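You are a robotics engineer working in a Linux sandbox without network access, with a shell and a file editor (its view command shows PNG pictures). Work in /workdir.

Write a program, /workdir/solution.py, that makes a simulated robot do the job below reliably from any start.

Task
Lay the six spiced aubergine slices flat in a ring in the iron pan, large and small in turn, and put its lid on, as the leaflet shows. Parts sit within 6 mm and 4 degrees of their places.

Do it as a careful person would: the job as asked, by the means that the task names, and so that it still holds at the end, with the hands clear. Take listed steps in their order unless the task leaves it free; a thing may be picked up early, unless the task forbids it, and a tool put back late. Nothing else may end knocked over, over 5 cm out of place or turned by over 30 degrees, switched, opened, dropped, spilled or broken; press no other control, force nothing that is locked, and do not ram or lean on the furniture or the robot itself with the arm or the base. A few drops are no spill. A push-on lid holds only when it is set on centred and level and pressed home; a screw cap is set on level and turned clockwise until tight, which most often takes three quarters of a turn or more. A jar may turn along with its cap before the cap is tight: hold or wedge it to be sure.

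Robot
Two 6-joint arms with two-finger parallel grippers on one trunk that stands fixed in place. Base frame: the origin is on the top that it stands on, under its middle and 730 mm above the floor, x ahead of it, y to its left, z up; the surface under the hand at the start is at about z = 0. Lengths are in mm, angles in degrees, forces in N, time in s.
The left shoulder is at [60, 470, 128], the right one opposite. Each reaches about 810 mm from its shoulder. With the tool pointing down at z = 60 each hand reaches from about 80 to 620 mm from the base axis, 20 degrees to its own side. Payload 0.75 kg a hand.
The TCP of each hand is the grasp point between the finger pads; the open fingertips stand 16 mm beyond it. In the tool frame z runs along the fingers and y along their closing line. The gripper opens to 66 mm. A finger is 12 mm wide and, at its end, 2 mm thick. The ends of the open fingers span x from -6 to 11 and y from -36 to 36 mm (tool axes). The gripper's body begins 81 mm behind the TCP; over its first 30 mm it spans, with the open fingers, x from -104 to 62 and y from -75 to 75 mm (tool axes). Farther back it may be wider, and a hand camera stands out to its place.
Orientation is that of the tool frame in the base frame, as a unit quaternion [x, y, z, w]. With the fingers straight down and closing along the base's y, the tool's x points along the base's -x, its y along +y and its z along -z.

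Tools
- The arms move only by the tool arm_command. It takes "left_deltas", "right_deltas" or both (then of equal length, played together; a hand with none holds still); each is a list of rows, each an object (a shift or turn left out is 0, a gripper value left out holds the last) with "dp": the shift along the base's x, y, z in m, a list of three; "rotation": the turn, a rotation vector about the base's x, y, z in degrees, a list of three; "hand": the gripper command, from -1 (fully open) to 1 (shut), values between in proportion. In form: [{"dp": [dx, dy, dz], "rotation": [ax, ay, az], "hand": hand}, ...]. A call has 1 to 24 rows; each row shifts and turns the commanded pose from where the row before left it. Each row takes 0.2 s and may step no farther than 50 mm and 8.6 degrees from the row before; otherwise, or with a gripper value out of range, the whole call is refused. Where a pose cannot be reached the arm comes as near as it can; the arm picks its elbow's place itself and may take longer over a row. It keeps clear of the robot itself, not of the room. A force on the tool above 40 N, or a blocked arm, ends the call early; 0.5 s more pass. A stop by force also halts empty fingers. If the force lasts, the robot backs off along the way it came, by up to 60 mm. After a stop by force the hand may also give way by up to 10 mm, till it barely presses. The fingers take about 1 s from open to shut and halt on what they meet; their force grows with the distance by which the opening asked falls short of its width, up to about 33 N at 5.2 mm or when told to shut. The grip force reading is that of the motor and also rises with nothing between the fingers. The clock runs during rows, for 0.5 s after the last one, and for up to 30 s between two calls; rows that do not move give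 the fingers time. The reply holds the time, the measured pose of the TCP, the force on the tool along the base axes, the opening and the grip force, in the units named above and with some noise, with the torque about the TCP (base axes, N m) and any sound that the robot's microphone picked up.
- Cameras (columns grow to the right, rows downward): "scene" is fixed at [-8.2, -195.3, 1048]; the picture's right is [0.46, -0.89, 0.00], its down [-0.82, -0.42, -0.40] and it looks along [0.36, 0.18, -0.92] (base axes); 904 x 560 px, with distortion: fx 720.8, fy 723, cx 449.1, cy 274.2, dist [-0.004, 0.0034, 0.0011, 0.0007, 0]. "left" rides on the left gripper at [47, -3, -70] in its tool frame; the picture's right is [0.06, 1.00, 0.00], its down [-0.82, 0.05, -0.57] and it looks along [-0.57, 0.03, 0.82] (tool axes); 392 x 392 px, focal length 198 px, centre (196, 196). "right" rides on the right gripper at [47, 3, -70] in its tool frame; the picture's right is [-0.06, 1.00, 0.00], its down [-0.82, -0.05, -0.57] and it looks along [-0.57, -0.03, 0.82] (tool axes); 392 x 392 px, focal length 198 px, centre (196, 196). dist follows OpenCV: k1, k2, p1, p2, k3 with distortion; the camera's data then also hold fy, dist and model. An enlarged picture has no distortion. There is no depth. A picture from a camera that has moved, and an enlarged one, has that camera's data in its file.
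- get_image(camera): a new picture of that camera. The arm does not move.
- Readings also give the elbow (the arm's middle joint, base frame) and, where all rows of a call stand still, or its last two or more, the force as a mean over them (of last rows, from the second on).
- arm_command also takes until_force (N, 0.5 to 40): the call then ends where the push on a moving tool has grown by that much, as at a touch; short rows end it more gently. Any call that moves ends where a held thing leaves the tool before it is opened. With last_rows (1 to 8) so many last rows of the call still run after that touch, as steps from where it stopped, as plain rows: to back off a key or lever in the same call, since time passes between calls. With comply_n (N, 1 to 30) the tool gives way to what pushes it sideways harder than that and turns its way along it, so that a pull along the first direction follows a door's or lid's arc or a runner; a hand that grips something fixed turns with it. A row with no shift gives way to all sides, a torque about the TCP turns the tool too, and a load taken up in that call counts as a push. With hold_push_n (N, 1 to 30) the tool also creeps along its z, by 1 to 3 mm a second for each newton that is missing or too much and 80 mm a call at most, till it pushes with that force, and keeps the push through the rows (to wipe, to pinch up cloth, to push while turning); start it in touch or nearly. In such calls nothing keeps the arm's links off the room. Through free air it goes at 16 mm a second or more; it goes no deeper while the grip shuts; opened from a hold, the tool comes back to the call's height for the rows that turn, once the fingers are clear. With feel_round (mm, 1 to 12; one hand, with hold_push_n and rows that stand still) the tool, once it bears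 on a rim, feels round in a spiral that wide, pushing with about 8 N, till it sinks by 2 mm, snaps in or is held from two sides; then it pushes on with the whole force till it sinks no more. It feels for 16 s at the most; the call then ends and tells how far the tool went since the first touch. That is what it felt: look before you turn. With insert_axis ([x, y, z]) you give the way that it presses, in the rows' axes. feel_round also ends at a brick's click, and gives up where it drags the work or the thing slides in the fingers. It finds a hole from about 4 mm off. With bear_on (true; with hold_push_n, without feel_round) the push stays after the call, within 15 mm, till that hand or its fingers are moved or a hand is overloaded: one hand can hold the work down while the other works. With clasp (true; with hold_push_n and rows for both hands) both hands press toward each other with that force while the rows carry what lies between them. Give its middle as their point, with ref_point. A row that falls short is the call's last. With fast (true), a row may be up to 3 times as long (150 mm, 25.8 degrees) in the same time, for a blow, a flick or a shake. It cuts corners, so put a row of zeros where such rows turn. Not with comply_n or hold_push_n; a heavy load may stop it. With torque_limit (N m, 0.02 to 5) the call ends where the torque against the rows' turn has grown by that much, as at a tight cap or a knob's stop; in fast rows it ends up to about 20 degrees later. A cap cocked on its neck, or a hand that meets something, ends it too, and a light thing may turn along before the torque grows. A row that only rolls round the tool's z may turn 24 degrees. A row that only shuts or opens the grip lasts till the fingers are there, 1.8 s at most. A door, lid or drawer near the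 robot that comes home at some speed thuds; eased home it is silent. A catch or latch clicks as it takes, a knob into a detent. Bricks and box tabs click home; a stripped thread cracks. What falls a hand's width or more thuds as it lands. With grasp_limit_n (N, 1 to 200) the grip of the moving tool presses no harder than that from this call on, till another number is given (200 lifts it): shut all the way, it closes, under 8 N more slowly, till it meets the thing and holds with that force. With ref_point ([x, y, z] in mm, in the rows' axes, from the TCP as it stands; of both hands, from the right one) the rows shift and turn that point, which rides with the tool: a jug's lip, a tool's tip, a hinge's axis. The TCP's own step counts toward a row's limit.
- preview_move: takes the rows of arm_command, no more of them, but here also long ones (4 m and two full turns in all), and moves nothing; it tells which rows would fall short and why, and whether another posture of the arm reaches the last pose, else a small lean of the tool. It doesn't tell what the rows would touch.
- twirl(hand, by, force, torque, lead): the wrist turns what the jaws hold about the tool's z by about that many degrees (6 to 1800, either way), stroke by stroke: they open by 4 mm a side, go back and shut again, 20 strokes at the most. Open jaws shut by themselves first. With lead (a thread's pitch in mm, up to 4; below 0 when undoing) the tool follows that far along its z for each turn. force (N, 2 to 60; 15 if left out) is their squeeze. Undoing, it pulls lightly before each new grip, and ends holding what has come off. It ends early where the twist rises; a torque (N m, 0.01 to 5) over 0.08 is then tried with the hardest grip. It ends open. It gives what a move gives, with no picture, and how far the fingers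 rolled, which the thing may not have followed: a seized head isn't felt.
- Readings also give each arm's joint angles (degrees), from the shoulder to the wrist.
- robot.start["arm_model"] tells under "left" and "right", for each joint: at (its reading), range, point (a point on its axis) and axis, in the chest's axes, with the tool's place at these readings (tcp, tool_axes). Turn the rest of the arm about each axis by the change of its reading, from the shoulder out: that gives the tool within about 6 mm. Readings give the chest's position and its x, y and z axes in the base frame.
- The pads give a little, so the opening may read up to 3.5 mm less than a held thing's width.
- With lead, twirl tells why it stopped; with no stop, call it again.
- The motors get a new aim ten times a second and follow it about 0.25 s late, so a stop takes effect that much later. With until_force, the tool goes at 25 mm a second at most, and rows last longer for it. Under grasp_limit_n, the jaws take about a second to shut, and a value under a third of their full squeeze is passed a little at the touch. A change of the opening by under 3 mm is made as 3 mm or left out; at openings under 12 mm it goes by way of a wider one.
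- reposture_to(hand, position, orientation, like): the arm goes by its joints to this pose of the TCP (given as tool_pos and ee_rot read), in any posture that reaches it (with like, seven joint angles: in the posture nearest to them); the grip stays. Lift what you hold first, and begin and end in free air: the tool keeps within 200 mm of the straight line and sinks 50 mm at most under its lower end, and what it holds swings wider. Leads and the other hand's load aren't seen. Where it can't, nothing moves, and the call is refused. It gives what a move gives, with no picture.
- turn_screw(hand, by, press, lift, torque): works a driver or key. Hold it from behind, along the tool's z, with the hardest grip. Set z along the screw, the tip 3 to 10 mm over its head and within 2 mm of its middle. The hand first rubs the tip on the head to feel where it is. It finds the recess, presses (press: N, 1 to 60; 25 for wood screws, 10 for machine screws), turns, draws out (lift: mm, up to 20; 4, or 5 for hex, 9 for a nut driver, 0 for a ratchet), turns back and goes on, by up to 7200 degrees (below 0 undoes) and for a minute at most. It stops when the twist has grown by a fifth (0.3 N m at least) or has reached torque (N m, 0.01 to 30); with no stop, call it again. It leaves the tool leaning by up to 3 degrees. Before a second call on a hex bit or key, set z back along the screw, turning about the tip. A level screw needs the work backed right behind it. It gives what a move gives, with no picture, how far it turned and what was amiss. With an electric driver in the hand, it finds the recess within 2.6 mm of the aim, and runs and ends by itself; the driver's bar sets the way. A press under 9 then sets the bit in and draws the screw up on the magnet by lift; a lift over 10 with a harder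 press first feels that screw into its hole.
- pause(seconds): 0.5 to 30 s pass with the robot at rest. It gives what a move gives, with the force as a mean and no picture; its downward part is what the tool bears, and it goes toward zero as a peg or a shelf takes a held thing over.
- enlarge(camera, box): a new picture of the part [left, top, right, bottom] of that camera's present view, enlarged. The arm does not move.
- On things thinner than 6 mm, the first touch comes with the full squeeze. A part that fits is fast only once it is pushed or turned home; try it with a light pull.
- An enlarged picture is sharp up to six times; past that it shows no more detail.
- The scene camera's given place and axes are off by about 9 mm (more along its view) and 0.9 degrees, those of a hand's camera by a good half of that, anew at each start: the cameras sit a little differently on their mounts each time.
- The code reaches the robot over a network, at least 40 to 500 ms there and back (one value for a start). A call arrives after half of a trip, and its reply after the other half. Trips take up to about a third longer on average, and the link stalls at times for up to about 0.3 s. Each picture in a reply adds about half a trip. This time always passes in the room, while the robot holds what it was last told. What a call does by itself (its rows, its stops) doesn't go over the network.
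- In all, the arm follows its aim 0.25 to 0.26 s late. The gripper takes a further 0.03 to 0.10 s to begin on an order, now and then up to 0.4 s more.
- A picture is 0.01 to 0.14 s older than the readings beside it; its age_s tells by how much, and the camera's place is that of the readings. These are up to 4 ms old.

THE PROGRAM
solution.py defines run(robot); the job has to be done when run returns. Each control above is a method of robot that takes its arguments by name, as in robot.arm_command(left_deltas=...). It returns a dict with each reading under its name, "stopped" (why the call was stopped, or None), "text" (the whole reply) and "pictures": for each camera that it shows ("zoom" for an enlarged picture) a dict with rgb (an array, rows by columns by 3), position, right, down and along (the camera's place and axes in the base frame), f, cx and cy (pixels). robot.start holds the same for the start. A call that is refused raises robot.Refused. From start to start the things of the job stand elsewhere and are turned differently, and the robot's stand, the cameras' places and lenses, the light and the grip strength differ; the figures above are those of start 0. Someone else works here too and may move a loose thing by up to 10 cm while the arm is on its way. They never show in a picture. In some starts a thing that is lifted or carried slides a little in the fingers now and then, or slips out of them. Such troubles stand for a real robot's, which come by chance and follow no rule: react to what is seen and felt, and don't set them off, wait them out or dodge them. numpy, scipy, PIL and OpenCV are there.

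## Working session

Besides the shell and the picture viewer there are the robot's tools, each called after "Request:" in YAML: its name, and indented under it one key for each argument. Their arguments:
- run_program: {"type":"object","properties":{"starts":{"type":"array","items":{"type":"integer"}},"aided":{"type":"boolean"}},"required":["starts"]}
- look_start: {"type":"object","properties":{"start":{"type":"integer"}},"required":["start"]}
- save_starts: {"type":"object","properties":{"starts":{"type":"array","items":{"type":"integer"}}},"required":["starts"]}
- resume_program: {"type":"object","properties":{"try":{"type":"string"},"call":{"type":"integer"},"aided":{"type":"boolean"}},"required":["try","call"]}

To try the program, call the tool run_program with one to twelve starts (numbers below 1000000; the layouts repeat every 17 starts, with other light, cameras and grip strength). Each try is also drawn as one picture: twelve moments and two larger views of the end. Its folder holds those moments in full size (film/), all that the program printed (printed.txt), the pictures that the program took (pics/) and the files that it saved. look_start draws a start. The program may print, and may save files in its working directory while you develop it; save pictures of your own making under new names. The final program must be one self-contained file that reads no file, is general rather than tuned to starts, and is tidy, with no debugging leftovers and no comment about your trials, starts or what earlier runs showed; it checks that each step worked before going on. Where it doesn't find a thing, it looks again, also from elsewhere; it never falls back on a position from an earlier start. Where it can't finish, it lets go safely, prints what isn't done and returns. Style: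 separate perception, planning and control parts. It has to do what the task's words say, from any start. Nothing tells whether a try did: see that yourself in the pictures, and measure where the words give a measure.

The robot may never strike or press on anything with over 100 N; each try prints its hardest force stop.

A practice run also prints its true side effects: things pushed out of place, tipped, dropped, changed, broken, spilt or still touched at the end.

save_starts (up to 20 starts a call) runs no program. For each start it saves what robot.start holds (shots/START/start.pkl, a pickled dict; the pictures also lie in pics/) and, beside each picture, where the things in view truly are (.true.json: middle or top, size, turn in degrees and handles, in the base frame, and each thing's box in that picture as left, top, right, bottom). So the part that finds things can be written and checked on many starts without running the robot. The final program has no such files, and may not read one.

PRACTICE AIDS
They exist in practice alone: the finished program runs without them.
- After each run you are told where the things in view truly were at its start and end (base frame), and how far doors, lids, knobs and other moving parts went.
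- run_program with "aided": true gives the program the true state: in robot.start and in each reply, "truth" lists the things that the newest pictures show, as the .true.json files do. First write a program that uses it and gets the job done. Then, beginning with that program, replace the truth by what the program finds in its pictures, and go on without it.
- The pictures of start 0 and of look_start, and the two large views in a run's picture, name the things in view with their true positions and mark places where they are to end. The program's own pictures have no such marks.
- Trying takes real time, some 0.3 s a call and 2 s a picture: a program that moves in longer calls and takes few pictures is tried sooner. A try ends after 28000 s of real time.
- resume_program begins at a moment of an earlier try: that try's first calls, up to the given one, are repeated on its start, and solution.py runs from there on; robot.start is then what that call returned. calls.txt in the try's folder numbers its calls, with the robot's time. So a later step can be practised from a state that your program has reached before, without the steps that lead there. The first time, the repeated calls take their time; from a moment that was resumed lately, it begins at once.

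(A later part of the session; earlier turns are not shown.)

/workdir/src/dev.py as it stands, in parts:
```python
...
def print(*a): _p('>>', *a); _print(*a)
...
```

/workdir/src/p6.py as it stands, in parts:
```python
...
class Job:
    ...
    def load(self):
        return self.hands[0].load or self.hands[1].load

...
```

Request:
run_program:
  starts: [300,301,302,303,304,305,306,307,308,309,310,311]
  aided: true

```text
start 300: the program ran to its end; ended at 346 s after 188 calls; force stops 0; side effects: none; picture: runs/022_start300/film.png
truly, at the start (base frame, mm): iron pan middle [358.0, -7.0, 37.0], turned -94.0 degrees; large spiced slice middle [249.0, 319.0, 25.0], turned -90.0 degrees; small spiced slice middle [249.0, 235.0, 25.0], turned -20.0 degrees; large spiced slice middle [337.0, 235.0, 25.0], turned 50.0 degrees; small spiced slice middle [425.0, 319.0, 25.0], turned 120.0 degrees; large spiced slice middle [425.0, 235.0, 25.0], turned -170.0 degrees; small spiced slice middle [337.0, 319.0, 25.0], turned -100.0 degrees; domed pan lid middle [293.0, -347.0, 43.0], turned 75.0 degrees; red towel middle [271.0, 478.0, 25.0], its own corners [[364.0, 406.0, 1.0], [257.0, 498.0, 1.0], [221.0, 412.0, 1.0], [352.0, 522.0, 1.0]], 21% lying open; slice tray middle [337.0, 277.0, 18.0], turned -90.0 degrees
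truly, at the end (base frame, mm): iron pan middle [359.0, -6.0, 37.0], turned -94.0 degrees; large spiced slice middle [305.0, 31.0, 25.0], turned -113.0 degrees; small spiced slice middle [363.0, 58.0, 25.0], turned 8.0 degrees; large spiced slice middle [355.0, -71.0, 25.0], turned 28.0 degrees; small spiced slice middle [413.0, -41.0, 25.0], turned 47.0 degrees; large spiced slice middle [416.0, 21.0, 25.0], turned -148.0 degrees; small spiced slice middle [301.0, -33.0, 25.0], turned -131.0 degrees; domed pan lid middle [358.0, -9.0, 87.0], turned 84.0 degrees; red towel middle [271.0, 478.0, 25.0], its own corners [[364.0, 406.0, 1.0], [257.0, 498.0, 1.0], [221.0, 412.0, 1.0], [352.0, 522.0, 1.0]], 21% lying open; slice tray middle [337.0, 277.0, 18.0], turned -90.0 degrees; white styling board middle [336.0, 2.0, 6.0], turned -90.0 degrees
Done.
TRUE [1.2 1.2 1.5 1.2 0.5 1.2] (array([-1., -3.,  0.]), 0)
takes 7 warn 0   EST [1.5, 0.8, 2.7, 1.7, 0.9, 1.1] pan [362.3  -5.3 -94.1] lid [-0.6 -2.4 -0.1] [-0.  0.]

start 301: the program ran to its end; ended at 322 s after 184 calls; force stops 0; side effects: none; picture: runs/022_start301/film.png
truly, at the start (base frame, mm): iron pan middle [340.0, 24.0, 37.0], turned -89.0 degrees; large spiced slice middle [243.0, 319.0, 25.0], turned -89.0 degrees; small spiced slice middle [244.0, 235.0, 25.0], turned -19.0 degrees; large spiced slice middle [332.0, 237.0, 25.0], turned 51.0 degrees; small spiced slice middle [419.0, 322.0, 25.0], turned 121.0 degrees; large spiced slice middle [420.0, 238.0, 25.0], turned -169.0 degrees; small spiced slice middle [331.0, 320.0, 25.0], turned -99.0 degrees; domed pan lid middle [255.0, -271.0, 43.0], turned 95.0 degrees; red towel middle [271.0, 478.0, 25.0], its own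 corners [[364.0, 406.0, 1.0], [257.0, 498.0, 1.0], [221.0, 412.0, 1.0], [352.0, 522.0, 1.0]], 21% lying open; slice tray middle [332.0, 279.0, 18.0], turned -89.0 degrees
truly, at the end (base frame, mm): iron pan middle [340.0, 24.0, 37.0], turned -89.0 degrees; large spiced slice middle [397.0, 58.0, 25.0], turned -166.0 degrees; small spiced slice middle [398.0, -7.0, 25.0], turned -69.0 degrees; large spiced slice middle [342.0, -40.0, 25.0], turned 25.0 degrees; small spiced slice middle [337.0, 89.0, 25.0], turned 118.0 degrees; large spiced slice middle [284.0, 56.0, 25.0], turned -168.0 degrees; small spiced slice middle [285.0, -9.0, 25.0], turned -131.0 degrees; domed pan lid middle [338.0, 23.0, 87.0], turned 91.0 degrees; red towel middle [271.0, 478.0, 25.0], its own corners [[364.0, 406.0, 1.0], [257.0, 498.0, 1.0], [221.0, 412.0, 1.0], [352.0, 522.0, 1.0]], 21% lying open; slice tray middle [332.0, 279.0, 18.0], turned -89.0 degrees
Done.
TRUE [0.9 2.4 1.  2.  2.1 0.1] (array([-2., -1.,  0.]), 0)
takes 7 warn 0   EST [0.8, 3.4, 1.8, 2.3, 3.4, 0.8] pan [343.3  20.8 -89.7] lid [-2.   0.4 -0. ] [-0. -0.]

start 302: the program ran to its end; ended at 322 s after 176 calls; force stops 0; side effects: none; picture: runs/022_start302/film.png
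truly, at the start (base frame, mm): iron pan middle [345.0, -7.0, 37.0], turned 177.0 degrees; large spiced slice middle [246.0, 307.0, 25.0], turned -91.0 degrees; small spiced slice middle [245.0, 223.0, 25.0], turned -21.0 degrees; large spiced slice middle [333.0, 222.0, 25.0], turned 49.0 degrees; small spiced slice middle [422.0, 304.0, 25.0], turned 119.0 degrees; large spiced slice middle [420.0, 220.0, 25.0], turned -171.0 degrees; small spiced slice middle [334.0, 306.0, 25.0], turned -101.0 degrees; domed pan lid middle [365.0, -326.0, 43.0], turned 85.0 degrees; slice tray middle [333.0, 264.0, 18.0], turned -91.0 degrees; red towel middle [271.0, 478.0, 25.0], its own corners [[364.0, 406.0, 1.0], [257.0, 498.0, 1.0], [221.0, 412.0, 1.0], [352.0, 522.0, 1.0]], 21% lying open
truly, at the end (base frame, mm): iron pan middle [345.0, -7.0, 37.0], turned 177.0 degrees; large spiced slice middle [379.0, 47.0, 25.0], turned -143.0 degrees; small spiced slice middle [410.0, -10.0, 25.0], turned -46.0 degrees; large spiced slice middle [375.0, -62.0, 25.0], turned 33.0 degrees; small spiced slice middle [315.0, 53.0, 25.0], turned -3.0 degrees; large spiced slice middle [282.0, -2.0, 25.0], turned 174.0 degrees; small spiced slice middle [310.0, -60.0, 25.0], turned -126.0 degrees; domed pan lid middle [345.0, -10.0, 87.0], turned 113.0 degrees; red towel middle [271.0, 478.0, 25.0], its own corners [[364.0, 406.0, 1.0], [257.0, 498.0, 1.0], [221.0, 412.0, 1.0], [352.0, 522.0, 1.0]], 21% lying open; slice tray middle [333.0, 264.0, 18.0], turned -91.0 degrees; white styling board middle [328.0, -11.0, 6.0], turned -91.0 degrees
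Done.
TRUE [1.9 2.2 0.9 0.7 1.1 3.1] (array([ 0., -3.,  0.]), 0)
takes 7 warn 0   EST [1.2, 1.5, 0.9, 0.8, 0.8, 3.0] pan [ 350.6    0.9 -181.5] lid [-0.3 -3.1 -0. ] [-0.  0.]

start 303: the program ran to its end; ended at 317 s after 171 calls; force stops 0; side effects: none; picture: runs/022_start303/film.png
truly, at the start (base frame, mm): iron pan middle [356.0, 0.0, 37.0], turned -90.0 degrees; large spiced slice middle [263.0, 297.0, 25.0], turned -90.0 degrees; small spiced slice middle [263.0, 213.0, 25.0], turned -20.0 degrees; large spiced slice middle [351.0, 213.0, 25.0], turned 50.0 degrees; small spiced slice middle [439.0, 297.0, 25.0], turned 120.0 degrees; large spiced slice middle [439.0, 213.0, 25.0], turned -170.0 degrees; small spiced slice middle [351.0, 297.0, 25.0], turned -100.0 degrees; domed pan lid middle [325.0, -369.0, 43.0], turned 65.0 degrees; red towel middle [271.0, 478.0, 25.0], its own corners [[364.0, 406.0, 1.0], [257.0, 498.0, 1.0], [221.0, 412.0, 1.0], [352.0, 522.0, 1.0]], 21% lying open; slice tray middle [351.0, 255.0, 18.0], turned -90.0 degrees
truly, at the end (base frame, mm): iron pan middle [356.0, 0.0, 37.0], turned -90.0 degrees; large spiced slice middle [410.0, 32.0, 25.0], turned -47.0 degrees; small spiced slice middle [301.0, -32.0, 25.0], turned -29.0 degrees; large spiced slice middle [356.0, -64.0, 25.0], turned 34.0 degrees; small spiced slice middle [354.0, 65.0, 25.0], turned 130.0 degrees; large spiced slice middle [301.0, 34.0, 25.0], turned 143.0 degrees; small spiced slice middle [413.0, -33.0, 25.0], turned -174.0 degrees; domed pan lid middle [356.0, 0.0, 87.0], turned 106.0 degrees; red towel middle [271.0, 478.0, 25.0], its own corners [[364.0, 406.0, 1.0], [257.0, 498.0, 1.0], [221.0, 412.0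, 1.0], [352.0, 522.0, 1.0]], 21% lying open; slice tray middle [351.0, 255.0, 18.0], turned -90.0 degrees; white styling board middle [351.0, -20.0, 6.0], turned -90.0 degrees
Done.
TRUE [0.  1.4 2.  1.9 2.2 0.4] (array([0., 0., 0.]), 0)
takes 7 warn 0   EST [0.5, 1.5, 2.6, 2.2, 2.6, 0.2] pan [364.6   6.9 -89.7] lid [-0.1  0.5 -0.2] [0. 0.]

start 304: the program ran to its end; ended at 364 s after 201 calls; force stops 0; side effects: none; picture: runs/022_start304/film.png
truly, at the start (base frame, mm): iron pan middle [356.0, 0.0, 37.0], turned -90.0 degrees; large spiced slice middle [263.0, 297.0, 25.0], turned -90.0 degrees; small spiced slice middle [263.0, 213.0, 25.0], turned -20.0 degrees; large spiced slice middle [351.0, 213.0, 25.0], turned 50.0 degrees; small spiced slice middle [439.0, 297.0, 25.0], turned 120.0 degrees; large spiced slice middle [439.0, 213.0, 25.0], turned -170.0 degrees; small spiced slice middle [351.0, 297.0, 25.0], turned -100.0 degrees; domed pan lid middle [327.0, -319.0, 43.0], turned -153.0 degrees; red towel middle [271.0, 478.0, 25.0], its own corners [[364.0, 406.0, 1.0], [257.0, 498.0, 1.0], [221.0, 412.0, 1.0], [352.0, 522.0, 1.0]], 21% lying open; slice tray middle [351.0, 255.0, 18.0], turned -90.0 degrees
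truly, at the end (base frame, mm): iron pan middle [356.0, 0.0, 37.0], turned -90.0 degrees; large spiced slice middle [409.0, 34.0, 25.0], turned -41.0 degrees; small spiced slice middle [355.0, 64.0, 25.0], turned 17.0 degrees; large spiced slice middle [302.0, 33.0, 25.0], turned 30.0 degrees; small spiced slice middle [415.0, -32.0, 25.0], turned 55.0 degrees; large spiced slice middle [353.0, -63.0, 25.0], turned 165.0 degrees; small spiced slice middle [302.0, -33.0, 25.0], turned -133.0 degrees; domed pan lid middle [356.0, 0.0, 87.0], turned -125.0 degrees; red towel middle [271.0, 478.0, 25.0], its own corners [[364.0, 406.0, 1.0], [257.0, 498.0, 1.0], [221.0, 412.0, 1.0], [352.0, 522.0, 1.0]], 21% lying open; slice tray middle [351.0, 255.0, 18.0], turned -90.0 degrees; white styling board middle [351.0, -20.0, 6.0], turned -90.0 degrees
Trouble: stopped in row 8 (right hand): the held thing left the tool; the commanded pose is now the measured one
Done.
TRUE [3.2 3.1 1.7 3.6 1.  1.7] (array([0., 0., 0.]), 0)
takes 8 warn 1   EST [2.6, 3.1, 1.2, 3.4, 1.7, 0.9] pan [356.9   0.8 -89.6] lid [-0.4  0.8 -0. ] [-0. -0.]

start 305: the program ran to its end; ended at 326 s after 192 calls; force stops 0; side effects: none; picture: runs/022_start305/film.png
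truly, at the start (base frame, mm): iron pan middle [356.0, 0.0, 37.0], turned -90.0 degrees; large spiced slice middle [263.0, 297.0, 25.0], turned -90.0 degrees; small spiced slice middle [263.0, 213.0, 25.0], turned -20.0 degrees; large spiced slice middle [351.0, 213.0, 25.0], turned 50.0 degrees; small spiced slice middle [439.0, 297.0, 25.0], turned 120.0 degrees; large spiced slice middle [439.0, 213.0, 25.0], turned -170.0 degrees; small spiced slice middle [351.0, 297.0, 25.0], turned -100.0 degrees; domed pan lid middle [324.0, -349.0, 43.0], turned -38.0 degrees; red towel middle [271.0, 478.0, 25.0], its own corners [[364.0, 406.0, 1.0], [257.0, 498.0, 1.0], [221.0, 412.0, 1.0], [352.0, 522.0, 1.0]], 21% lying open; slice tray middle [351.0, 255.0, 18.0], turned -90.0 degrees
truly, at the end (base frame, mm): iron pan middle [356.0, 0.0, 37.0], turned -90.0 degrees; large spiced slice middle [410.0, 32.0, 25.0], turned -56.0 degrees; small spiced slice middle [301.0, -32.0, 25.0], turned -28.0 degrees; large spiced slice middle [355.0, -65.0, 25.0], turned 30.0 degrees; small spiced slice middle [412.0, -32.0, 25.0], turned 55.0 degrees; large spiced slice middle [300.0, 31.0, 25.0], turned -142.0 degrees; small spiced slice middle [354.0, 62.0, 25.0], turned -93.0 degrees; domed pan lid middle [355.0, -3.0, 87.0], turned -9.0 degrees; red towel middle [271.0, 478.0, 25.0], its own corners [[364.0, 406.0, 1.0], [257.0, 498.0, 1.0], [221.0, 412.0, 1.0], [352.0, 522.0, 1.0]], 21% lying open; slice tray middle [351.0, 255.0, 18.0], turned -90.0 degrees; white styling board middle [351.0, -20.0, 6.0], turned -90.0 degrees
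Done.
TRUE [1.4 1.4 1.2 0.6 2.8 0.4] (array([-1., -3.,  0.]), 0)
takes 7 warn 0   EST [1.4, 1.4, 0.8, 0.9, 1.9, 0.2] pan [360.  -12.4 -91.7] lid [-0.7 -2.9  0.1] [0. 0.]

start 306: the program ran to its end; ended at 313 s after 183 calls; force stops 0; side effects: none; picture: runs/022_start306/film.png
truly, at the start (base frame, mm): iron pan middle [343.0, 22.0, 37.0], turned -88.0 degrees; large spiced slice middle [242.0, 316.0, 25.0], turned -88.0 degrees; small spiced slice middle [244.0, 233.0, 25.0], turned -18.0 degrees; large spiced slice middle [332.0, 235.0, 25.0], turned 52.0 degrees; small spiced slice middle [418.0, 322.0, 25.0], turned 122.0 degrees; large spiced slice middle [420.0, 238.0, 25.0], turned -168.0 degrees; small spiced slice middle [330.0, 319.0, 25.0], turned -98.0 degrees; domed pan lid middle [349.0, -279.0, 43.0], turned -162.0 degrees; white styling board middle [339.0, 2.0, 6.0], turned -88.0 degrees; red towel middle [271.0, 478.0, 25.0], its own corners [[364.0, 406.0, 1.0], [257.0, 498.0, 1.0], [221.0, 412.0, 1.0], [351.0, 523.0, 1.0]], 21% lying open; slice tray middle [331.0, 277.0, 18.0], turned -88.0 degrees; pan leaflet middle [646.0, -20.0, 133.0], turned -90.0 degrees
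truly, at the end (base frame, mm): iron pan middle [343.0, 22.0, 37.0], turned -88.0 degrees; large spiced slice middle [398.0, 55.0, 25.0], turned -40.0 degrees; small spiced slice middle [288.0, -11.0, 25.0], turned -26.0 degrees; large spiced slice middle [346.0, -42.0, 25.0], turned 31.0 degrees; small spiced slice middle [341.0, 86.0, 25.0], turned 131.0 degrees; large spiced slice middle [287.0, 52.0, 25.0], turned 143.0 degrees; small spiced slice middle [399.0, -7.0, 25.0], turned -169.0 degrees; domed pan lid middle [342.0, 22.0, 87.0], turned -135.0 degrees; red towel middle [271.0, 478.0, 25.0], its own corners [[364.0, 406.0, 1.0], [257.0, 498.0, 1.0], [221.0, 412.0, 1.0], [351.0, 523.0, 1.0]], 21% lying open; slice tray middle [331.0, 277.0, 18.0], turned -88.0 degrees
Done.
TRUE [0.8 1.2 0.5 1.2 0.2 1.2] (array([-1.,  0.,  0.]), 0)
takes 7 warn 0   EST [0.8, 0.7, 0.5, 1.4, 0.3, 1.1] pan [348.8  23.7 -88.2] lid [-0.6 -0.5 -0. ] [0. 0.]

start 307: the program ran to its end; ended at 393 s after 228 calls; force stops 0; side effects: none; picture: runs/022_start307/film.png
truly, at the start (base frame, mm): iron pan middle [347.0, 11.0, 37.0], turned -89.0 degrees; large spiced slice middle [250.0, 306.0, 25.0], turned -89.0 degrees; small spiced slice middle [251.0, 222.0, 25.0], turned -19.0 degrees; large spiced slice middle [339.0, 224.0, 25.0], turned 51.0 degrees; small spiced slice middle [425.0, 309.0, 25.0], turned 121.0 degrees; large spiced slice middle [427.0, 225.0, 25.0], turned -169.0 degrees; small spiced slice middle [338.0, 307.0, 25.0], turned -99.0 degrees; domed pan lid middle [255.0, -269.0, 43.0], turned -7.0 degrees; white styling board middle [343.0, -9.0, 6.0], turned -89.0 degrees; red towel middle [271.0, 478.0, 25.0], its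 own corners [[364.0, 406.0, 1.0], [257.0, 498.0, 1.0], [221.0, 412.0, 1.0], [352.0, 522.0, 1.0]], 21% lying open; slice tray middle [338.0, 265.0, 18.0], turned -89.0 degrees; pan leaflet middle [650.0, -44.0, 133.0], turned -89.0 degrees
truly, at the end (base frame, mm): iron pan middle [347.0, 11.0, 37.0], turned -89.0 degrees; large spiced slice middle [401.0, 43.0, 25.0], turned -51.0 degrees; small spiced slice middle [294.0, -24.0, 25.0], turned -22.0 degrees; large spiced slice middle [348.0, -54.0, 25.0], turned 41.0 degrees; small spiced slice middle [345.0, 75.0, 25.0], turned 125.0 degrees; large spiced slice middle [292.0, 41.0, 25.0], turned 133.0 degrees; small spiced slice middle [404.0, -21.0, 25.0], turned -164.0 degrees; domed pan lid middle [348.0, 10.0, 87.0], turned 6.0 degrees; red towel middle [271.0, 478.0, 25.0], its own corners [[364.0, 406.0, 1.0], [257.0, 498.0, 1.0], [221.0, 412.0, 1.0], [352.0, 522.0, 1.0]], 21% lying open; slice tray middle [338.0, 265.0, 18.0], turned -89.0 degrees; white styling board middle [343.0, -9.0, 6.0], turned -89.0 degrees
Done.
TRUE [1.  1.3 1.4 1.4 0.9 2.8] (array([ 1., -1.,  0.]), 0)
takes 9 warn 0   EST [1.8, 1.7, 0.4, 1.5, 1.9, 1.4] pan [348.7  14.6 -88.6] lid [ 0.9 -0.3 -0.1] [0. 0.]

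start 308: the program ran to its end; ended at 348 s after 189 calls; force stops 0; side effects: none; picture: runs/022_start308/film.png
truly, at the start (base frame, mm): iron pan middle [349.0, 14.0, 37.0], turned -90.0 degrees; large spiced slice middle [256.0, 311.0, 25.0], turned -90.0 degrees; small spiced slice middle [257.0, 227.0, 25.0], turned -20.0 degrees; large spiced slice middle [345.0, 228.0, 25.0], turned 50.0 degrees; small spiced slice middle [432.0, 311.0, 25.0], turned 120.0 degrees; large spiced slice middle [432.0, 227.0, 25.0], turned -170.0 degrees; small spiced slice middle [344.0, 311.0, 25.0], turned -100.0 degrees; domed pan lid middle [349.0, -352.0, 43.0], turned 66.0 degrees; red towel middle [271.0, 478.0, 25.0], its own corners [[364.0, 406.0, 1.0], [257.0, 498.0, 1.0], [221.0, 412.0, 1.0], [352.0, 522.0, 1.0]], 21% lying open; slice tray middle [344.0, 269.0, 18.0], turned -90.0 degrees
truly, at the end (base frame, mm): iron pan middle [349.0, 14.0, 37.0], turned -90.0 degrees; large spiced slice middle [404.0, 45.0, 25.0], turned -42.0 degrees; small spiced slice middle [407.0, -17.0, 25.0], turned -56.0 degrees; large spiced slice middle [348.0, -51.0, 25.0], turned 28.0 degrees; small spiced slice middle [349.0, 76.0, 25.0], turned 120.0 degrees; large spiced slice middle [292.0, 47.0, 25.0], turned 157.0 degrees; small spiced slice middle [294.0, -17.0, 25.0], turned -125.0 degrees; domed pan lid middle [347.0, 14.0, 87.0], turned 109.0 degrees; red towel middle [271.0, 478.0, 25.0], its own corners [[364.0, 406.0, 1.0], [257.0, 498.0, 1.0], [221.0, 412.0, 1.0], [352.0, 522.0, 1.0]], 21% lying open; slice tray middle [344.0, 269.0, 18.0], turned -90.0 degrees; white styling board middle [344.0, -6.0, 6.0], turned -90.0 degrees
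Done.
TRUE [1.4 1.1 1.9 2.8 2.  1.1] (array([-2.,  0.,  0.]), 0)
takes 7 warn 0   EST [1.8, 0.9, 2.6, 2.4, 1.5, 1.1] pan [353.1  11.6 -90.7] lid [-1.7 -0.1 -0.1] [0. 0.]

start 309: the program ran to its end; ended at 323 s after 183 calls; force stops 0; side effects: none; picture: runs/022_start309/film.png
truly, at the start (base frame, mm): iron pan middle [334.0, 21.0, 37.0], turned -93.0 degrees; large spiced slice middle [254.0, 322.0, 25.0], turned -93.0 degrees; small spiced slice middle [251.0, 238.0, 25.0], turned -23.0 degrees; large spiced slice middle [339.0, 234.0, 25.0], turned 47.0 degrees; small spiced slice middle [430.0, 314.0, 25.0], turned 117.0 degrees; large spiced slice middle [426.0, 230.0, 25.0], turned -173.0 degrees; small spiced slice middle [342.0, 318.0, 25.0], turned -103.0 degrees; domed pan lid middle [286.0, -314.0, 43.0], turned 90.0 degrees; slice tray middle [340.0, 276.0, 18.0], turned -93.0 degrees; red towel middle [271.0, 478.0, 25.0], its own corners [[364.0, 406.0, 1.0], [257.0, 498.0, 1.0], [221.0, 412.0, 1.0], [352.0, 522.0, 1.0]], 21% lying open
truly, at the end (base frame, mm): iron pan middle [334.0, 21.0, 37.0], turned -93.0 degrees; large spiced slice middle [280.0, 56.0, 25.0], turned -117.0 degrees; small spiced slice middle [388.0, -14.0, 25.0], turned -74.0 degrees; large spiced slice middle [330.0, -43.0, 25.0], turned 25.0 degrees; small spiced slice middle [336.0, 85.0, 25.0], turned 61.0 degrees; large spiced slice middle [390.0, 51.0, 25.0], turned -151.0 degrees; small spiced slice middle [276.0, -8.0, 25.0], turned -136.0 degrees; domed pan lid middle [335.0, 20.0, 87.0], turned 107.0 degrees; red towel middle [271.0, 478.0, 25.0], its own corners [[364.0, 406.0, 1.0], [257.0, 498.0, 1.0], [221.0, 412.0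, 1.0], [352.0, 522.0, 1.0]], 21% lying open; slice tray middle [341.0, 276.0, 18.0], turned -93.0 degrees
Done.
TRUE [0.7 1.4 0.4 0.4 1.4 1. ] (array([ 1., -1.,  0.]), 0)
takes 7 warn 0   EST [1.8, 0.8, 1.4, 1.0, 1.3, 1.5] pan [334.6  18.9 -92.8] lid [ 1.  -0.6 -0. ] [0. 0.]

start 310: the program ran to its end; ended at 420 s after 203 calls; force stops 0; side effects: none; picture: runs/022_start310/film.png
truly, at the start (base frame, mm): iron pan middle [356.0, 0.0, 37.0], turned -90.0 degrees; large spiced slice middle [263.0, 297.0, 25.0], turned -90.0 degrees; small spiced slice middle [263.0, 213.0, 25.0], turned -20.0 degrees; large spiced slice middle [351.0, 213.0, 25.0], turned 50.0 degrees; small spiced slice middle [439.0, 297.0, 25.0], turned 120.0 degrees; large spiced slice middle [439.0, 213.0, 25.0], turned -170.0 degrees; small spiced slice middle [351.0, 297.0, 25.0], turned -100.0 degrees; domed pan lid middle [387.0, -355.0, 43.0], turned -91.0 degrees; white styling board middle [351.0, -20.0, 6.0], turned -90.0 degrees; red towel middle [271.0, 478.0, 25.0], its own corners [[364.0, 406.0, 1.0], [257.0, 498.0, 1.0], [221.0, 412.0, 1.0], [351.0, 523.0, 1.0]], 21% lying open; slice tray middle [351.0, 255.0, 18.0], turned -90.0 degrees; pan leaflet middle [646.0, -20.0, 133.0], turned -90.0 degrees
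truly, at the end (base frame, mm): iron pan middle [356.0, 0.0, 37.0], turned -90.0 degrees; large spiced slice middle [411.0, 32.0, 25.0], turned -52.0 degrees; small spiced slice middle [300.0, -30.0, 25.0], turned -32.0 degrees; large spiced slice middle [358.0, -64.0, 25.0], turned 28.0 degrees; small spiced slice middle [356.0, 65.0, 25.0], turned 122.0 degrees; large spiced slice middle [301.0, 33.0, 25.0], turned 137.0 degrees; small spiced slice middle [413.0, -31.0, 25.0], turned -164.0 degrees; domed pan lid middle [356.0, 0.0, 87.0], turned -51.0 degrees; red towel middle [271.0, 478.0, 25.0], its own corners [[364.0, 406.0, 1.0], [257.0, 498.0, 1.0], [221.0, 412.0, 1.0], [351.0, 523.0, 1.0]], 21% lying open; slice tray middle [351.0, 255.0, 18.0], turned -90.0 degrees; white styling board middle [351.0, -20.0, 6.0], turned -90.0 degrees
Trouble: the hand does not get there
Done.
TRUE [2.  0.4 1.1 1.9 1.  2.1] (array([0., 0., 0.]), 0)
takes 7 warn 0   EST [1.5, 0.9, 0.9, 2.0, 1.3, 2.2] pan [348.5   4.4 -89.6] lid [ 0.1  0.1 -0.1] [-0.  0.]

start 311: the program ran to its end; ended at 354 s after 175 calls; force stops 0; side effects: none; picture: runs/022_start311/film.png
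truly, at the start (base frame, mm): iron pan middle [336.0, 13.0, 37.0], turned -89.0 degrees; large spiced slice middle [239.0, 308.0, 25.0], turned -89.0 degrees; small spiced slice middle [240.0, 224.0, 25.0], turned -19.0 degrees; large spiced slice middle [328.0, 226.0, 25.0], turned 51.0 degrees; small spiced slice middle [414.0, 311.0, 25.0], turned 121.0 degrees; large spiced slice middle [416.0, 227.0, 25.0], turned -169.0 degrees; small spiced slice middle [327.0, 310.0, 25.0], turned -99.0 degrees; domed pan lid middle [344.0, -324.0, 43.0], turned 84.0 degrees; slice tray middle [327.0, 268.0, 18.0], turned -89.0 degrees; red towel middle [271.0, 478.0, 25.0], its own corners [[364.0, 406.0, 1.0], [257.0, 498.0, 1.0], [221.0, 412.0, 1.0], [352.0, 522.0, 1.0]], 21% lying open
truly, at the end (base frame, mm): iron pan middle [336.0, 13.0, 37.0], turned -89.0 degrees; large spiced slice middle [280.0, 45.0, 25.0], turned -109.0 degrees; small spiced slice middle [334.0, 76.0, 25.0], turned 15.0 degrees; large spiced slice middle [390.0, 47.0, 25.0], turned -22.0 degrees; small spiced slice middle [392.0, -15.0, 25.0], turned 50.0 degrees; large spiced slice middle [336.0, -51.0, 25.0], turned 159.0 degrees; small spiced slice middle [281.0, -19.0, 25.0], turned -124.0 degrees; domed pan lid middle [336.0, 10.0, 87.0], turned 118.0 degrees; red towel middle [271.0, 478.0, 25.0], its own corners [[364.0, 406.0, 1.0], [257.0, 498.0, 1.0], [221.0, 412.0, 1.0], [352.0, 522.0, 1.0]], 21% lying open; slice tray middle [327.0, 268.0, 18.0], turned -89.0 degrees; white styling board middle [332.0, -7.0, 6.0], turned -89.0 degrees
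Done.
TRUE [1.1 1.3 1.  3.  1.3 1. ] (array([ 0., -3.,  0.]), 0)
takes 7 warn 0   EST [1.1, 2.3, 2.0, 3.2, 1.4, 1.0] pan [335.   10.4 -89. ] lid [ 0.1 -2.5 -0.1] [-0.  0.]
```

```bash
cd /workdir/runs; grep -n -B14 -A14 '>> Trouble' 022_start310/dev.txt | cut -c1-200; echo; grep -n 'TAKE\|EST\|width' 022_start307/dev.txt | cut -c1-200
```

```text
10-    move 295>3.0
11-  pic 3 t=28 l [292.9 319.3 227.1] d [ 1.9 -0.7  2.5] n=6 Pan:0.32/0.91 lar:1.00/1.00 lar:1.00/1.00 sma:1.00/1.00 lar:1.00/1.00 sma:1.00/1.00 sma:1.00/1.00
12-TAKE lar [342.1 219.2  24.6   0.1  -0.4  -0.    0.1] lean 9 cost 0.0
13-    move 134>1.7
14-  pic 4 t=36 l [342.7 218.9 104.2] d [-0.4  0.1 -0.7] n=6 lar:0.75/1.00 lar:1.00/0.97 sma:0.70/0.96 sma:0.78/1.00
15-    move 29>0.6
16-  pic 5 t=39 l [343.1 217.5  58.5] d [-0.2 -0.1 -0.4] n=6 lar:0.75/1.00 lar:1.00/1.00 sma:0.47/1.00
17-    move 14>1.0
18-    move 43>1.9
19-  width 53.1
20-    move 280>5.3
21-  pic 6 t=51 l [343.8 -62.6  95.1] d [-2.7 -1.3 -0.2] n=6 lar:0.75/1.00 Pan:0.16/0.93 held [ 6.5 -0.5 14.2] [1.9 0.7]
22-    move 20>3.0 3>3.2 3>3.1 3>4.0 4>7.7
23-  EST [99.0, 99.0, 99.0, 99.0, 99.0, 99.0] pan [346.3   3.2 -89.8]
24:>> Trouble: the hand does not get there
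25-    move 34>4.6
26-    move 429>5.1
27-    move 4>2.0
28-MOUNT 1.00 [ 2.1 -2.2 -4.2]
29-    move 352>5.0
30-  pic 7 t=74 r [308.  -50.2 212.4] d [-8.4  4.8  1.5] n=6 Pan:0.83/0.97 lar:1.00/1.00 sma:1.00/0.97 held [ 6.5 -0.5 14.2] [1.9 0.7]
31-    move 30>2.0
32-  pic 8 t=78 r [296.4 -22.6 197.5] d [-0.1  0.5 -0.3] n=6 Pan:0.88/0.96 sma:0.55/1.00 held [ 6.5 -0.5 14.2] [1.9 0.7]
33-    move 66>2.5
34-  pic 9 t=84 r [358.8 -34.2 153.2] d [ 0.8 -0.8 -0.4] n=6 Pan:0.76/0.94 held [ 6.5 -0.5 14.2] [1.9 0.7]
35-    move 62>1.8
36-  pic 10 t=88 r [317.6 -52.  218. ] d [-0.6  0.4  0.6] n=6 Pan:0.88/0.92 lar:1.00/1.00 sma:0.57/1.00 held [ 6.5 -0.5 14.2] [1.9 0.7]
37-    move 54>0.9
38-  pic 11 t=92 r [317.7 -18.7 154. ] d [-0.1  0.1 -0.8] n=6 Pan:0.75/0.95 held [ 6.5 -0.5 14.2] [1.9 0.7]

12:TAKE lar [334.5 228.6  25.3   0.1   0.1   0.    0. ] lean 9 cost 0.0
19:  width 54.2
28:  EST [2.5, 99.0, 99.0, 64.2, 99.0, 66.1] pan [345.4  14.6 -88.3]
30:TAKE lar [245.3 309.8  24.9  -0.1   0.    0.    0.1] lean 0 cost 0.0
37:  width 56.1
46:  EST [3.6, 0.5, 99.0, 63.9, 63.7, 66.1] pan [346.7  15.1 -88.4]
48:TAKE lar [425.  229.9  24.9  -0.5  -1.    0.    0.2] lean 0 cost 0.4
55:  width 54.6
64:  EST [4.1, 3.4, 2.1, 65.8, 61.2, 62.4] pan [347.   14.3 -88.7]
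66:TAKE lar [349.1 -53.8  24.1  -0.6  -0.5  -0.    0.4] lean 9 cost 0.1
73:  width 54.6
82:  EST [1.6, 3.7, 1.2, 64.1, 61.0, 63.0] pan [347.2  14.  -88.7]
84:TAKE lar [400.3  50.7  24.   -0.1   0.2  -0.    0.1] lean 9 cost 1.2
91:  width 55.2
101:  EST [2.3, 1.1, 1.3, 63.4, 63.5, 62.8] pan [347.6  14.4 -88.7]
103:TAKE sma [335.7 311.3  25.2   0.3   0.1  -0.    0.1] lean 9 cost 0.0
110:  width 43.7
119:  EST [2.1, 2.1, 0.9, 1.7, 62.2, 63.1] pan [348.1  14.3 -88.7]
121:TAKE sma [250.3 224.7  24.7  -0.1  -0.3   0.    0. ] lean 0 cost 0.0
128:  width 43.4
137:  EST [6.8, 10.2, 0.9, 1.5, 56.7, 1.7] pan [348.2  14.3 -88.7]
145:TAKE sma [424.  313.9  25.    0.   -0.    0.    0.2] lean 0 cost 0.2
152:  width 43.7
161:  EST [1.9, 63.6, 1.0, 1.9, 0.8, 2.1] pan [347.9  14.4 -88.6]
182:TAKE Lid [ 258.3 -265.7   19.2   -0.6    0.5   -0.    -0.1] lean 9 cost 0.1
189:  width 39.1
198:  EST [1.7, 1.6, 0.8, 1.4, 1.5, 1.6] pan [348.5  14.6 -88.6] lid [1.  0.5 0. ] [0. 0.]
203:  EST [1.8, 1.7, 0.4, 1.5, 1.9, 1.4] pan [348.7  14.6 -88.6] lid [ 0.9 -0.3 -0.1] [0. 0.]
```

```bash
cd /workdir/runs; sed -n '120,183p' 022_start307/dev.txt | cut -c1-230; cd ../tmp; python3 - <<'P'
import pickle, numpy as np
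np.set_printoptions(suppress=True,precision=2,linewidth=200)
EV=pickle.load(open('/workdir/runs/022_start310/ev.pkl','rb'))
k=0
for e in EV:
    if e[0]=='observe': k+=1
    if k==7 and e[0]=='glide': print('from',np.degrees(e[2]-e[3]),'end err',np.degrees(e[5]-e[3]),'sag',np.degrees(e[4][0]))
    if k==7 and e[0]=='call': print('   ',e[2].get('left_tool_pos'),e[2].get('left_wrist_force'))
P
```

```text
  pic 33 t=227 l [408.5 -18.5 105. ] d [0.5 0.2 0.8] n=6 Pan:0.31/0.98 lar:0.65/0.96 lar:0.45/1.00 sma:1.00/1.00
TAKE sma [250.3 224.7  24.7  -0.1  -0.3   0.    0. ] lean 0 cost 0.0
    move 287>4.4
  pic 34 t=234 l [250.7 221.3 112.1] d [-1.4  0.3 -0.1] n=6 Pan:0.52/0.91 lar:0.68/1.00 sma:1.00/1.00
    move 35>1.3
  pic 35 t=236 l [252.4 222.7  59.3] d [-0.1 -0.2  0.2] n=6 sma:1.00/1.00
    move 15>1.2
    move 43>1.9
  width 43.4
    move 247>4.5
  pic 36 t=247 l [297.7 -19.4  97.3] d [ 0.1 -0.7 -0.1] n=6 sma:0.68/0.74 lar:0.78/0.97 lar:0.85/1.00 held [ 2.2  0.6 11.6] [-0.5 -0.8]
    move 24>1.5
  pic 37 t=250 l [295.2 -21.9  60.9] d [-0.5 -0.1  0.6] n=6 sma:0.68/0.93 lar:0.68/0.96 sma:0.33/0.92 sma:0.68/0.78 held [ 2.1  0.4 12.2] [-0.9 -0.4]
    move 14>2.5 2>0.3
    move 3>2.0
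    move 16>1.7
    move 27>1.2
  EST [6.8, 10.2, 0.9, 1.5, 56.7, 1.7] pan [348.2  14.3 -88.7]
  pic 38 t=259 l [293.9 -23.1  98.2] d [ 0.7 -0.  -0.4] n=6 Pan:0.32/0.82 lar:0.75/1.00 sma:1.00/1.00 lar:0.80/1.00 lar:0.70/1.00
    move 123>2.2
  pic 39 t=264 l [314.1  72.3 214.5] d [0.4 0.8 0.4] n=6 Pan:0.75/0.97 lar:1.00/1.00 sma:1.00/1.00 sma:0.78/0.97 lar:1.00/1.00 lar:1.00/1.00
    move 58>2.2
  pic 40 t=267 l [349.   56.3 150.3] d [ 0.3 -0.2 -0.8] n=6 Pan:0.64/0.86 lar:0.93/1.00 sma:0.82/1.00 sma:0.68/1.00 lar:0.97/1.00 lar:1.00/1.00
    move 42>1.2
  pic 41 t=272 l [311.7  36.2 149. ] d [-0.7 -0.4  0.2] n=6 Pan:0.66/0.98 lar:1.00/1.00 sma:1.00/1.00 sma:0.95/1.00 lar:0.78/1.00 lar:0.62/1.00
TAKE sma [424.  313.9  25.    0.   -0.    0.    0.2] lean 0 cost 0.2
    move 302>3.3
  pic 42 t=279 l [426.2 314.  111.3] d [-0.2  0.8  0.1] n=6 sma:1.00/1.00
    move 34>1.0
  pic 43 t=282 l [427.5 313.6  57.8] d [-0.2 -0.   0.1] n=6 sma:1.00/1.00
    move 14>0.8
    move 43>0.6
  width 43.7
    move 249>1.4
  pic 44 t=292 l [347.1  78.7 100.1] d [-0.2 -1.2 -0.6] n=6 sma:0.68/0.85 Pan:0.24/0.87 lar:0.70/1.00 sma:0.53/1.00 lar:0.57/1.00 held [ 0.8 -0.3 10.6] [-0.9 -0.4]
    move 26>1.2
  pic 45 t=295 l [347.5  78.   58.3] d [-0.3 -0.1 -0.3] n=6 sma:0.68/0.96 Pan:0.22/0.87 lar:0.60/1.00 sma:0.60/0.88 held [ 0.8  0.2 11.3] [-0.7 -0.4]
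    move 13>1.2
    move 3>0.9
    move 16>1.4
    move 27>1.5
  EST [1.9, 63.6, 1.0, 1.9, 0.8, 2.1] pan [347.9  14.4 -88.6]
  pic 46 t=303 l [344.7  78.2  96.6] d [0.1 0.  0.1] n=6 Pan:0.31/0.90 lar:0.75/1.00 sma:0.53/1.00 sma:1.00/1.00 lar:0.53/1.00 lar:0.57/1.00
    move 82>1.0
  pic 47 t=309 l [314.9  74.5 216.1] d [0.9 1.2 1.3] n=6 Pan:0.74/0.96 lar:1.00/1.00 sma:1.00/1.00 sma:0.75/1.00 sma:1.00/1.00 lar:1.00/1.00 lar:1.00/1.00
    move 59>0.8
  pic 48 t=313 l [348.3  55.5 148.3] d [ 0.2 -0.1 -0.9] n=6 Pan:0.64/0.84 lar:0.93/1.00 sma:0.78/1.00 sma:0.65/0.96 sma:1.00/1.00 lar:1.00/1.00 lar:0.95/1.00
    move 41>0.9
  pic 49 t=317 l [311.1  34.9 147.5] d [-0.7 -0.6 -0.1] n=6 Pan:0.66/0.99 lar:1.00/1.00 sma:1.00/1.00 sma:0.95/0.97 sma:1.00/1.00 lar:0.62/1.00 lar:0.75/1.00
    move 375>4.0
    move 4>3.1
MOUNT 0.99 [-1.5  1.9 -5.5]
    move 362>4.4
  pic 50 t=329 r [311.9 -38.3 212.9] d [-4.   7.8  5.1] n=6 Pan:0.69/0.90 lar:1.00/1.00 sma:0.75/1.00 sma:1.00/1.00 sma:1.00/1.00 lar:1.00/1.00 lar:1.00/1.00
    move 33>1.6
  pic 51 t=332 r [292.9 -11.1 193.8] d [-0.4  0.6 -0.1] n=6 Pan:0.75/0.95 lar:1.00/1.00 sma:1.00/1.00 sma:1.00/1.00 sma:0.82/0.94 lar:0.97/1.00 lar:1.00/1.00
    move 68>1.4
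  pic 52 t=337 r [353.8 -28.4 146.5] d [-0.3 -1.1 -1.7] n=6 Pan:0.66/0.90 lar:0.68/1.00 sma:1.00/1.00 sma:0.90/1.00 sma:1.00/1.00 lar:1.00/1.00 lar:0.78/1.00
    move 302>4.0
  pic 53 t=342 r [ 294.3 -318.2  218.9] d [ 0.4 -0.2  1. ] n=6 Lid:0.75/0.92 Pan:0.23/0.91
    move 71>1.0
  pic 54 t=345 r [ 241.8 -271.9  187.9] d [0.9 1.3 0.6] n=6 Lid:0.86/0.92 Pan:0.27/0.95
TAKE Lid [ 258.3 -265.7   19.2   -0.6    0.5   -0.    -0.1] lean 9 cost 0.1
    move 39>3.1
    [355.2, -75.6, 70.5] [5.1, -9.6, 0.3]
from [  0.38   3.78 -13.3    0.05  12.36   0.19] end err [-0.17  0.07  0.67  0.17 -0.67 -0.11] sag [-0.15 -1.7   0.23  0.17 -0.74 -0.1 ]
    [354.5, -76.1, 79.6] [-0.6, 1.1, -1.6]
from [-0.17  0.07  0.67  0.17 -0.67 -0.11] end err [-0.03 -0.16 -0.62 -0.05  0.7   0.19] sag [-0.04 -1.74 -0.21  0.06 -0.31 -0.03]
    [353.5, -76.5, 70.0] [2.2, -3.5, 1.0]
from [-0.03 -0.16 -0.62 -0.05  0.7   0.19] end err [ 0.01  0.05  0.8   0.16 -0.79 -0.21] sag [-0.02 -1.64  0.2   0.1  -0.76 -0.15]
    [354.9, -77.3, 80.6] [1.9, -5.2, -0.6]
from [ 0.01  0.05  0.8   0.16 -0.79 -0.21] end err [ 0.02 -0.18 -0.71 -0.14  0.42 -0.01] sag [-0.02 -1.67 -0.32 -0.01 -0.25 -0.02]
    [352.6, -74.3, 63.5] [2.6, -5.1, 0.3]
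from [ 0.02 -0.18 -0.71 -0.14  0.42 -0.01] end err [ 0.05  0.08  1.88 -0.06 -1.27 -0.01] sag [-0.04 -1.56  0.14  0.08 -0.52 -0.01]
    [351.2, -73.6, 122.6] [-3.9, 7.4, -1.7]
from [  0.    -0.47  10.85  -0.   -10.38   0.03] end err [-0.02 -0.67 -0.01  0.12  0.27  0.13] sag [-0.07 -1.61 -1.08  0.12  0.31 -0.  ]
    [406.3, 351.5, 118.0] [3.1, -1.3, -0.8]
from [ 47.47  52.15 -84.64  -8.98  28.71  51.75] end err [-0.08 -0.43 -0.53  0.31 -0.07 -0.55] sag [-0.06 -1.17 -1.07  0.04  0.13 -0.09]
    [406.2, 351.7, 117.9] [3.3, -1.6, -0.4]
from [-0.14  0.58  0.44  0.11 -0.1   0.04] end err [ 0.15  0.16  0.13 -0.2   0.4  -0.16] sag [ 0.09 -0.38 -0.29 -0.07  0.06 -0.03]
    [405.6, 352.0, 117.9] [1.8, -1.5, -1.4]
from [-46.05 -31.59  46.12  -0.2  -13.83   0.39] end err [-0.02  0.16  1.23  0.08 -0.89  0.09] sag [-0.   -0.48 -0.37  0.06 -0.2   0.08]
```

```bash
cd /workdir/tmp; python3 replay.py a.png 022_start307:36,37,38,44,45,46 && echo ok; cd ../runs; python3 - <<'P'
import glob,re,collections
c=collections.Counter(); bad=[]
for f in sorted(glob.glob('01[1-9]*/dev.txt')+glob.glob('02*/dev.txt')):
    for l in open(f):
        if l.startswith('    move'):
            g=l.split()[1:]; c[len(g)]+=1
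            if len(g)>=5: bad.append((f.split('/')[0],' '.join(g)))
print(c)
for b in bad[-40:]: print(*b)
P
```

```text
pic 36 l [297.7 -19.4  97.3] n=6 sma:0.68/0.74 lar:0.78/0.97 lar:0.85/1.00 held [ 2.2  0.6 11.6] [-0.5 -0.8]
pic 37 l [295.2 -21.9  60.9] n=6 sma:0.68/0.93 lar:0.68/0.96 sma:0.33/0.92 sma:0.68/0.78 held [ 2.1  0.4 12.2] [-0.9 -0.4]
pic 38 l [293.9 -23.1  98.2] n=6 Pan:0.32/0.82 lar:0.75/1.00 sma:1.00/1.00 lar:0.80/1.00 lar:0.70/1.00
pic 44 l [347.1  78.7 100.1] n=6 sma:0.68/0.85 Pan:0.24/0.87 lar:0.70/1.00 sma:0.53/1.00 lar:0.57/1.00 held [ 0.8 -0.3 10.6] [-0.9 -0.4]
pic 45 l [347.5  78.   58.3] n=6 sma:0.68/0.96 Pan:0.22/0.87 lar:0.60/1.00 sma:0.60/0.88 held [ 0.8  0.2 11.3] [-0.7 -0.4]
pic 46 l [344.7  78.2  96.6] n=6 Pan:0.31/0.90 lar:0.75/1.00 sma:0.53/1.00 sma:1.00/1.00 lar:0.53/1.00 lar:0.57/1.00
ok
Counter({1: 5858, 2: 422, 3: 143, 4: 88, 5: 80})
017_start3 15>5.1 5>5.1 5>5.0 5>5.0 5>4.9
017_start3 15>7.7 8>7.9 8>8.0 8>8.0 8>8.2
017_start3 12>3.8 4>3.4 3>1.4 1>1.4 1>0.9
017_start3 16>8.7 9>9.3 9>9.6 10>9.5 10>9.6
017_start3 14>8.9 9>9.2 9>9.4 9>9.8 10>10.8
017_start3 13>9.5 10>9.8 10>9.9 10>10.2 10>10.9
017_start3 14>9.3 9>9.4 9>10.1 10>10.6 11>10.8
017_start3 36>31.3 31>21.2 21>13.1 13>7.3 7>2.8
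017_start4 15>2.9 3>4.2 4>1.5 1>1.7 2>0.6
019_start0 14>1.7 2>1.4 1>1.6 2>1.6 2>1.3
019_start1 15>1.5 1>1.8 2>1.6 2>1.5 1>1.5
019_start3 15>9.1 9>2.3 2>2.3 2>2.4 2>1.0
019_start3 15>2.3 2>2.1 2>1.3 1>2.5 2>2.4
019_start3 14>1.6 2>1.6 2>2.3 2>1.8 2>1.7
019_start3 14>1.6 2>3.2 3>3.2 3>1.6 2>2.2
019_start4 15>2.2 2>2.0 2>2.5 2>1.5 2>2.5
019_start4 14>2.7 3>2.2 2>1.9 2>1.4 1>1.0
020_start4 23>5.0 5>3.5 4>1.8 2>3.5 4>4.8
020_start4 15>3.7 4>1.4 1>1.6 2>1.5 1>1.4
021_start0 24>3.5 3>2.9 3>2.5 3>2.9 3>2.2
021_start0 5>1.9 2>2.9 3>3.4 3>3.2 3>1.3
021_start4 31>2.6 3>1.9 2>3.5 4>2.0 2>1.1
021_start4 14>1.6 2>2.5 3>2.2 2>1.7 2>2.0
021_start9 14>1.3 1>2.9 3>1.5 2>1.4 1>1.2
022_start300 13>4.7 5>1.8 2>1.7 2>2.3 2>2.2
022_start300 13>3.5 4>2.5 3>1.9 2>1.6 2>1.8
022_start301 15>3.5 4>2.1 2>1.8 2>1.8 2>0.8
022_start302 4>2.6 3>2.8 3>3.1 3>2.1 2>0.5
022_start305 14>2.1 2>1.7 2>2.0 2>2.3 2>1.1
022_start305 13>2.2 2>3.1 3>2.6 3>2.0 2>1.0
022_start305 14>2.1 2>2.5 2>1.4 1>2.1 2>2.4
022_start306 13>2.8 3>2.0 2>1.4 1>2.5 2>1.2
022_start306 5>1.7 2>3.0 3>2.3 2>3.0 3>0.9
022_start307 13>3.2 3>2.7 3>2.3 2>2.7 3>1.1
022_start308 13>1.9 2>2.3 2>1.9 2>2.4 2>2.2
022_start308 4>2.1 2>5.4 5>3.2 3>2.0 2>0.3
022_start309 23>2.5 3>4.5 4>1.8 2>1.9 2>1.6
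022_start310 20>3.0 3>3.2 3>3.1 3>4.0 4>7.7
022_start310 25>3.2 3>6.5 6>3.8 4>2.0 2>0.8
022_start311 4>2.3 2>2.0 2>2.3 2>2.3 2>1.4
```

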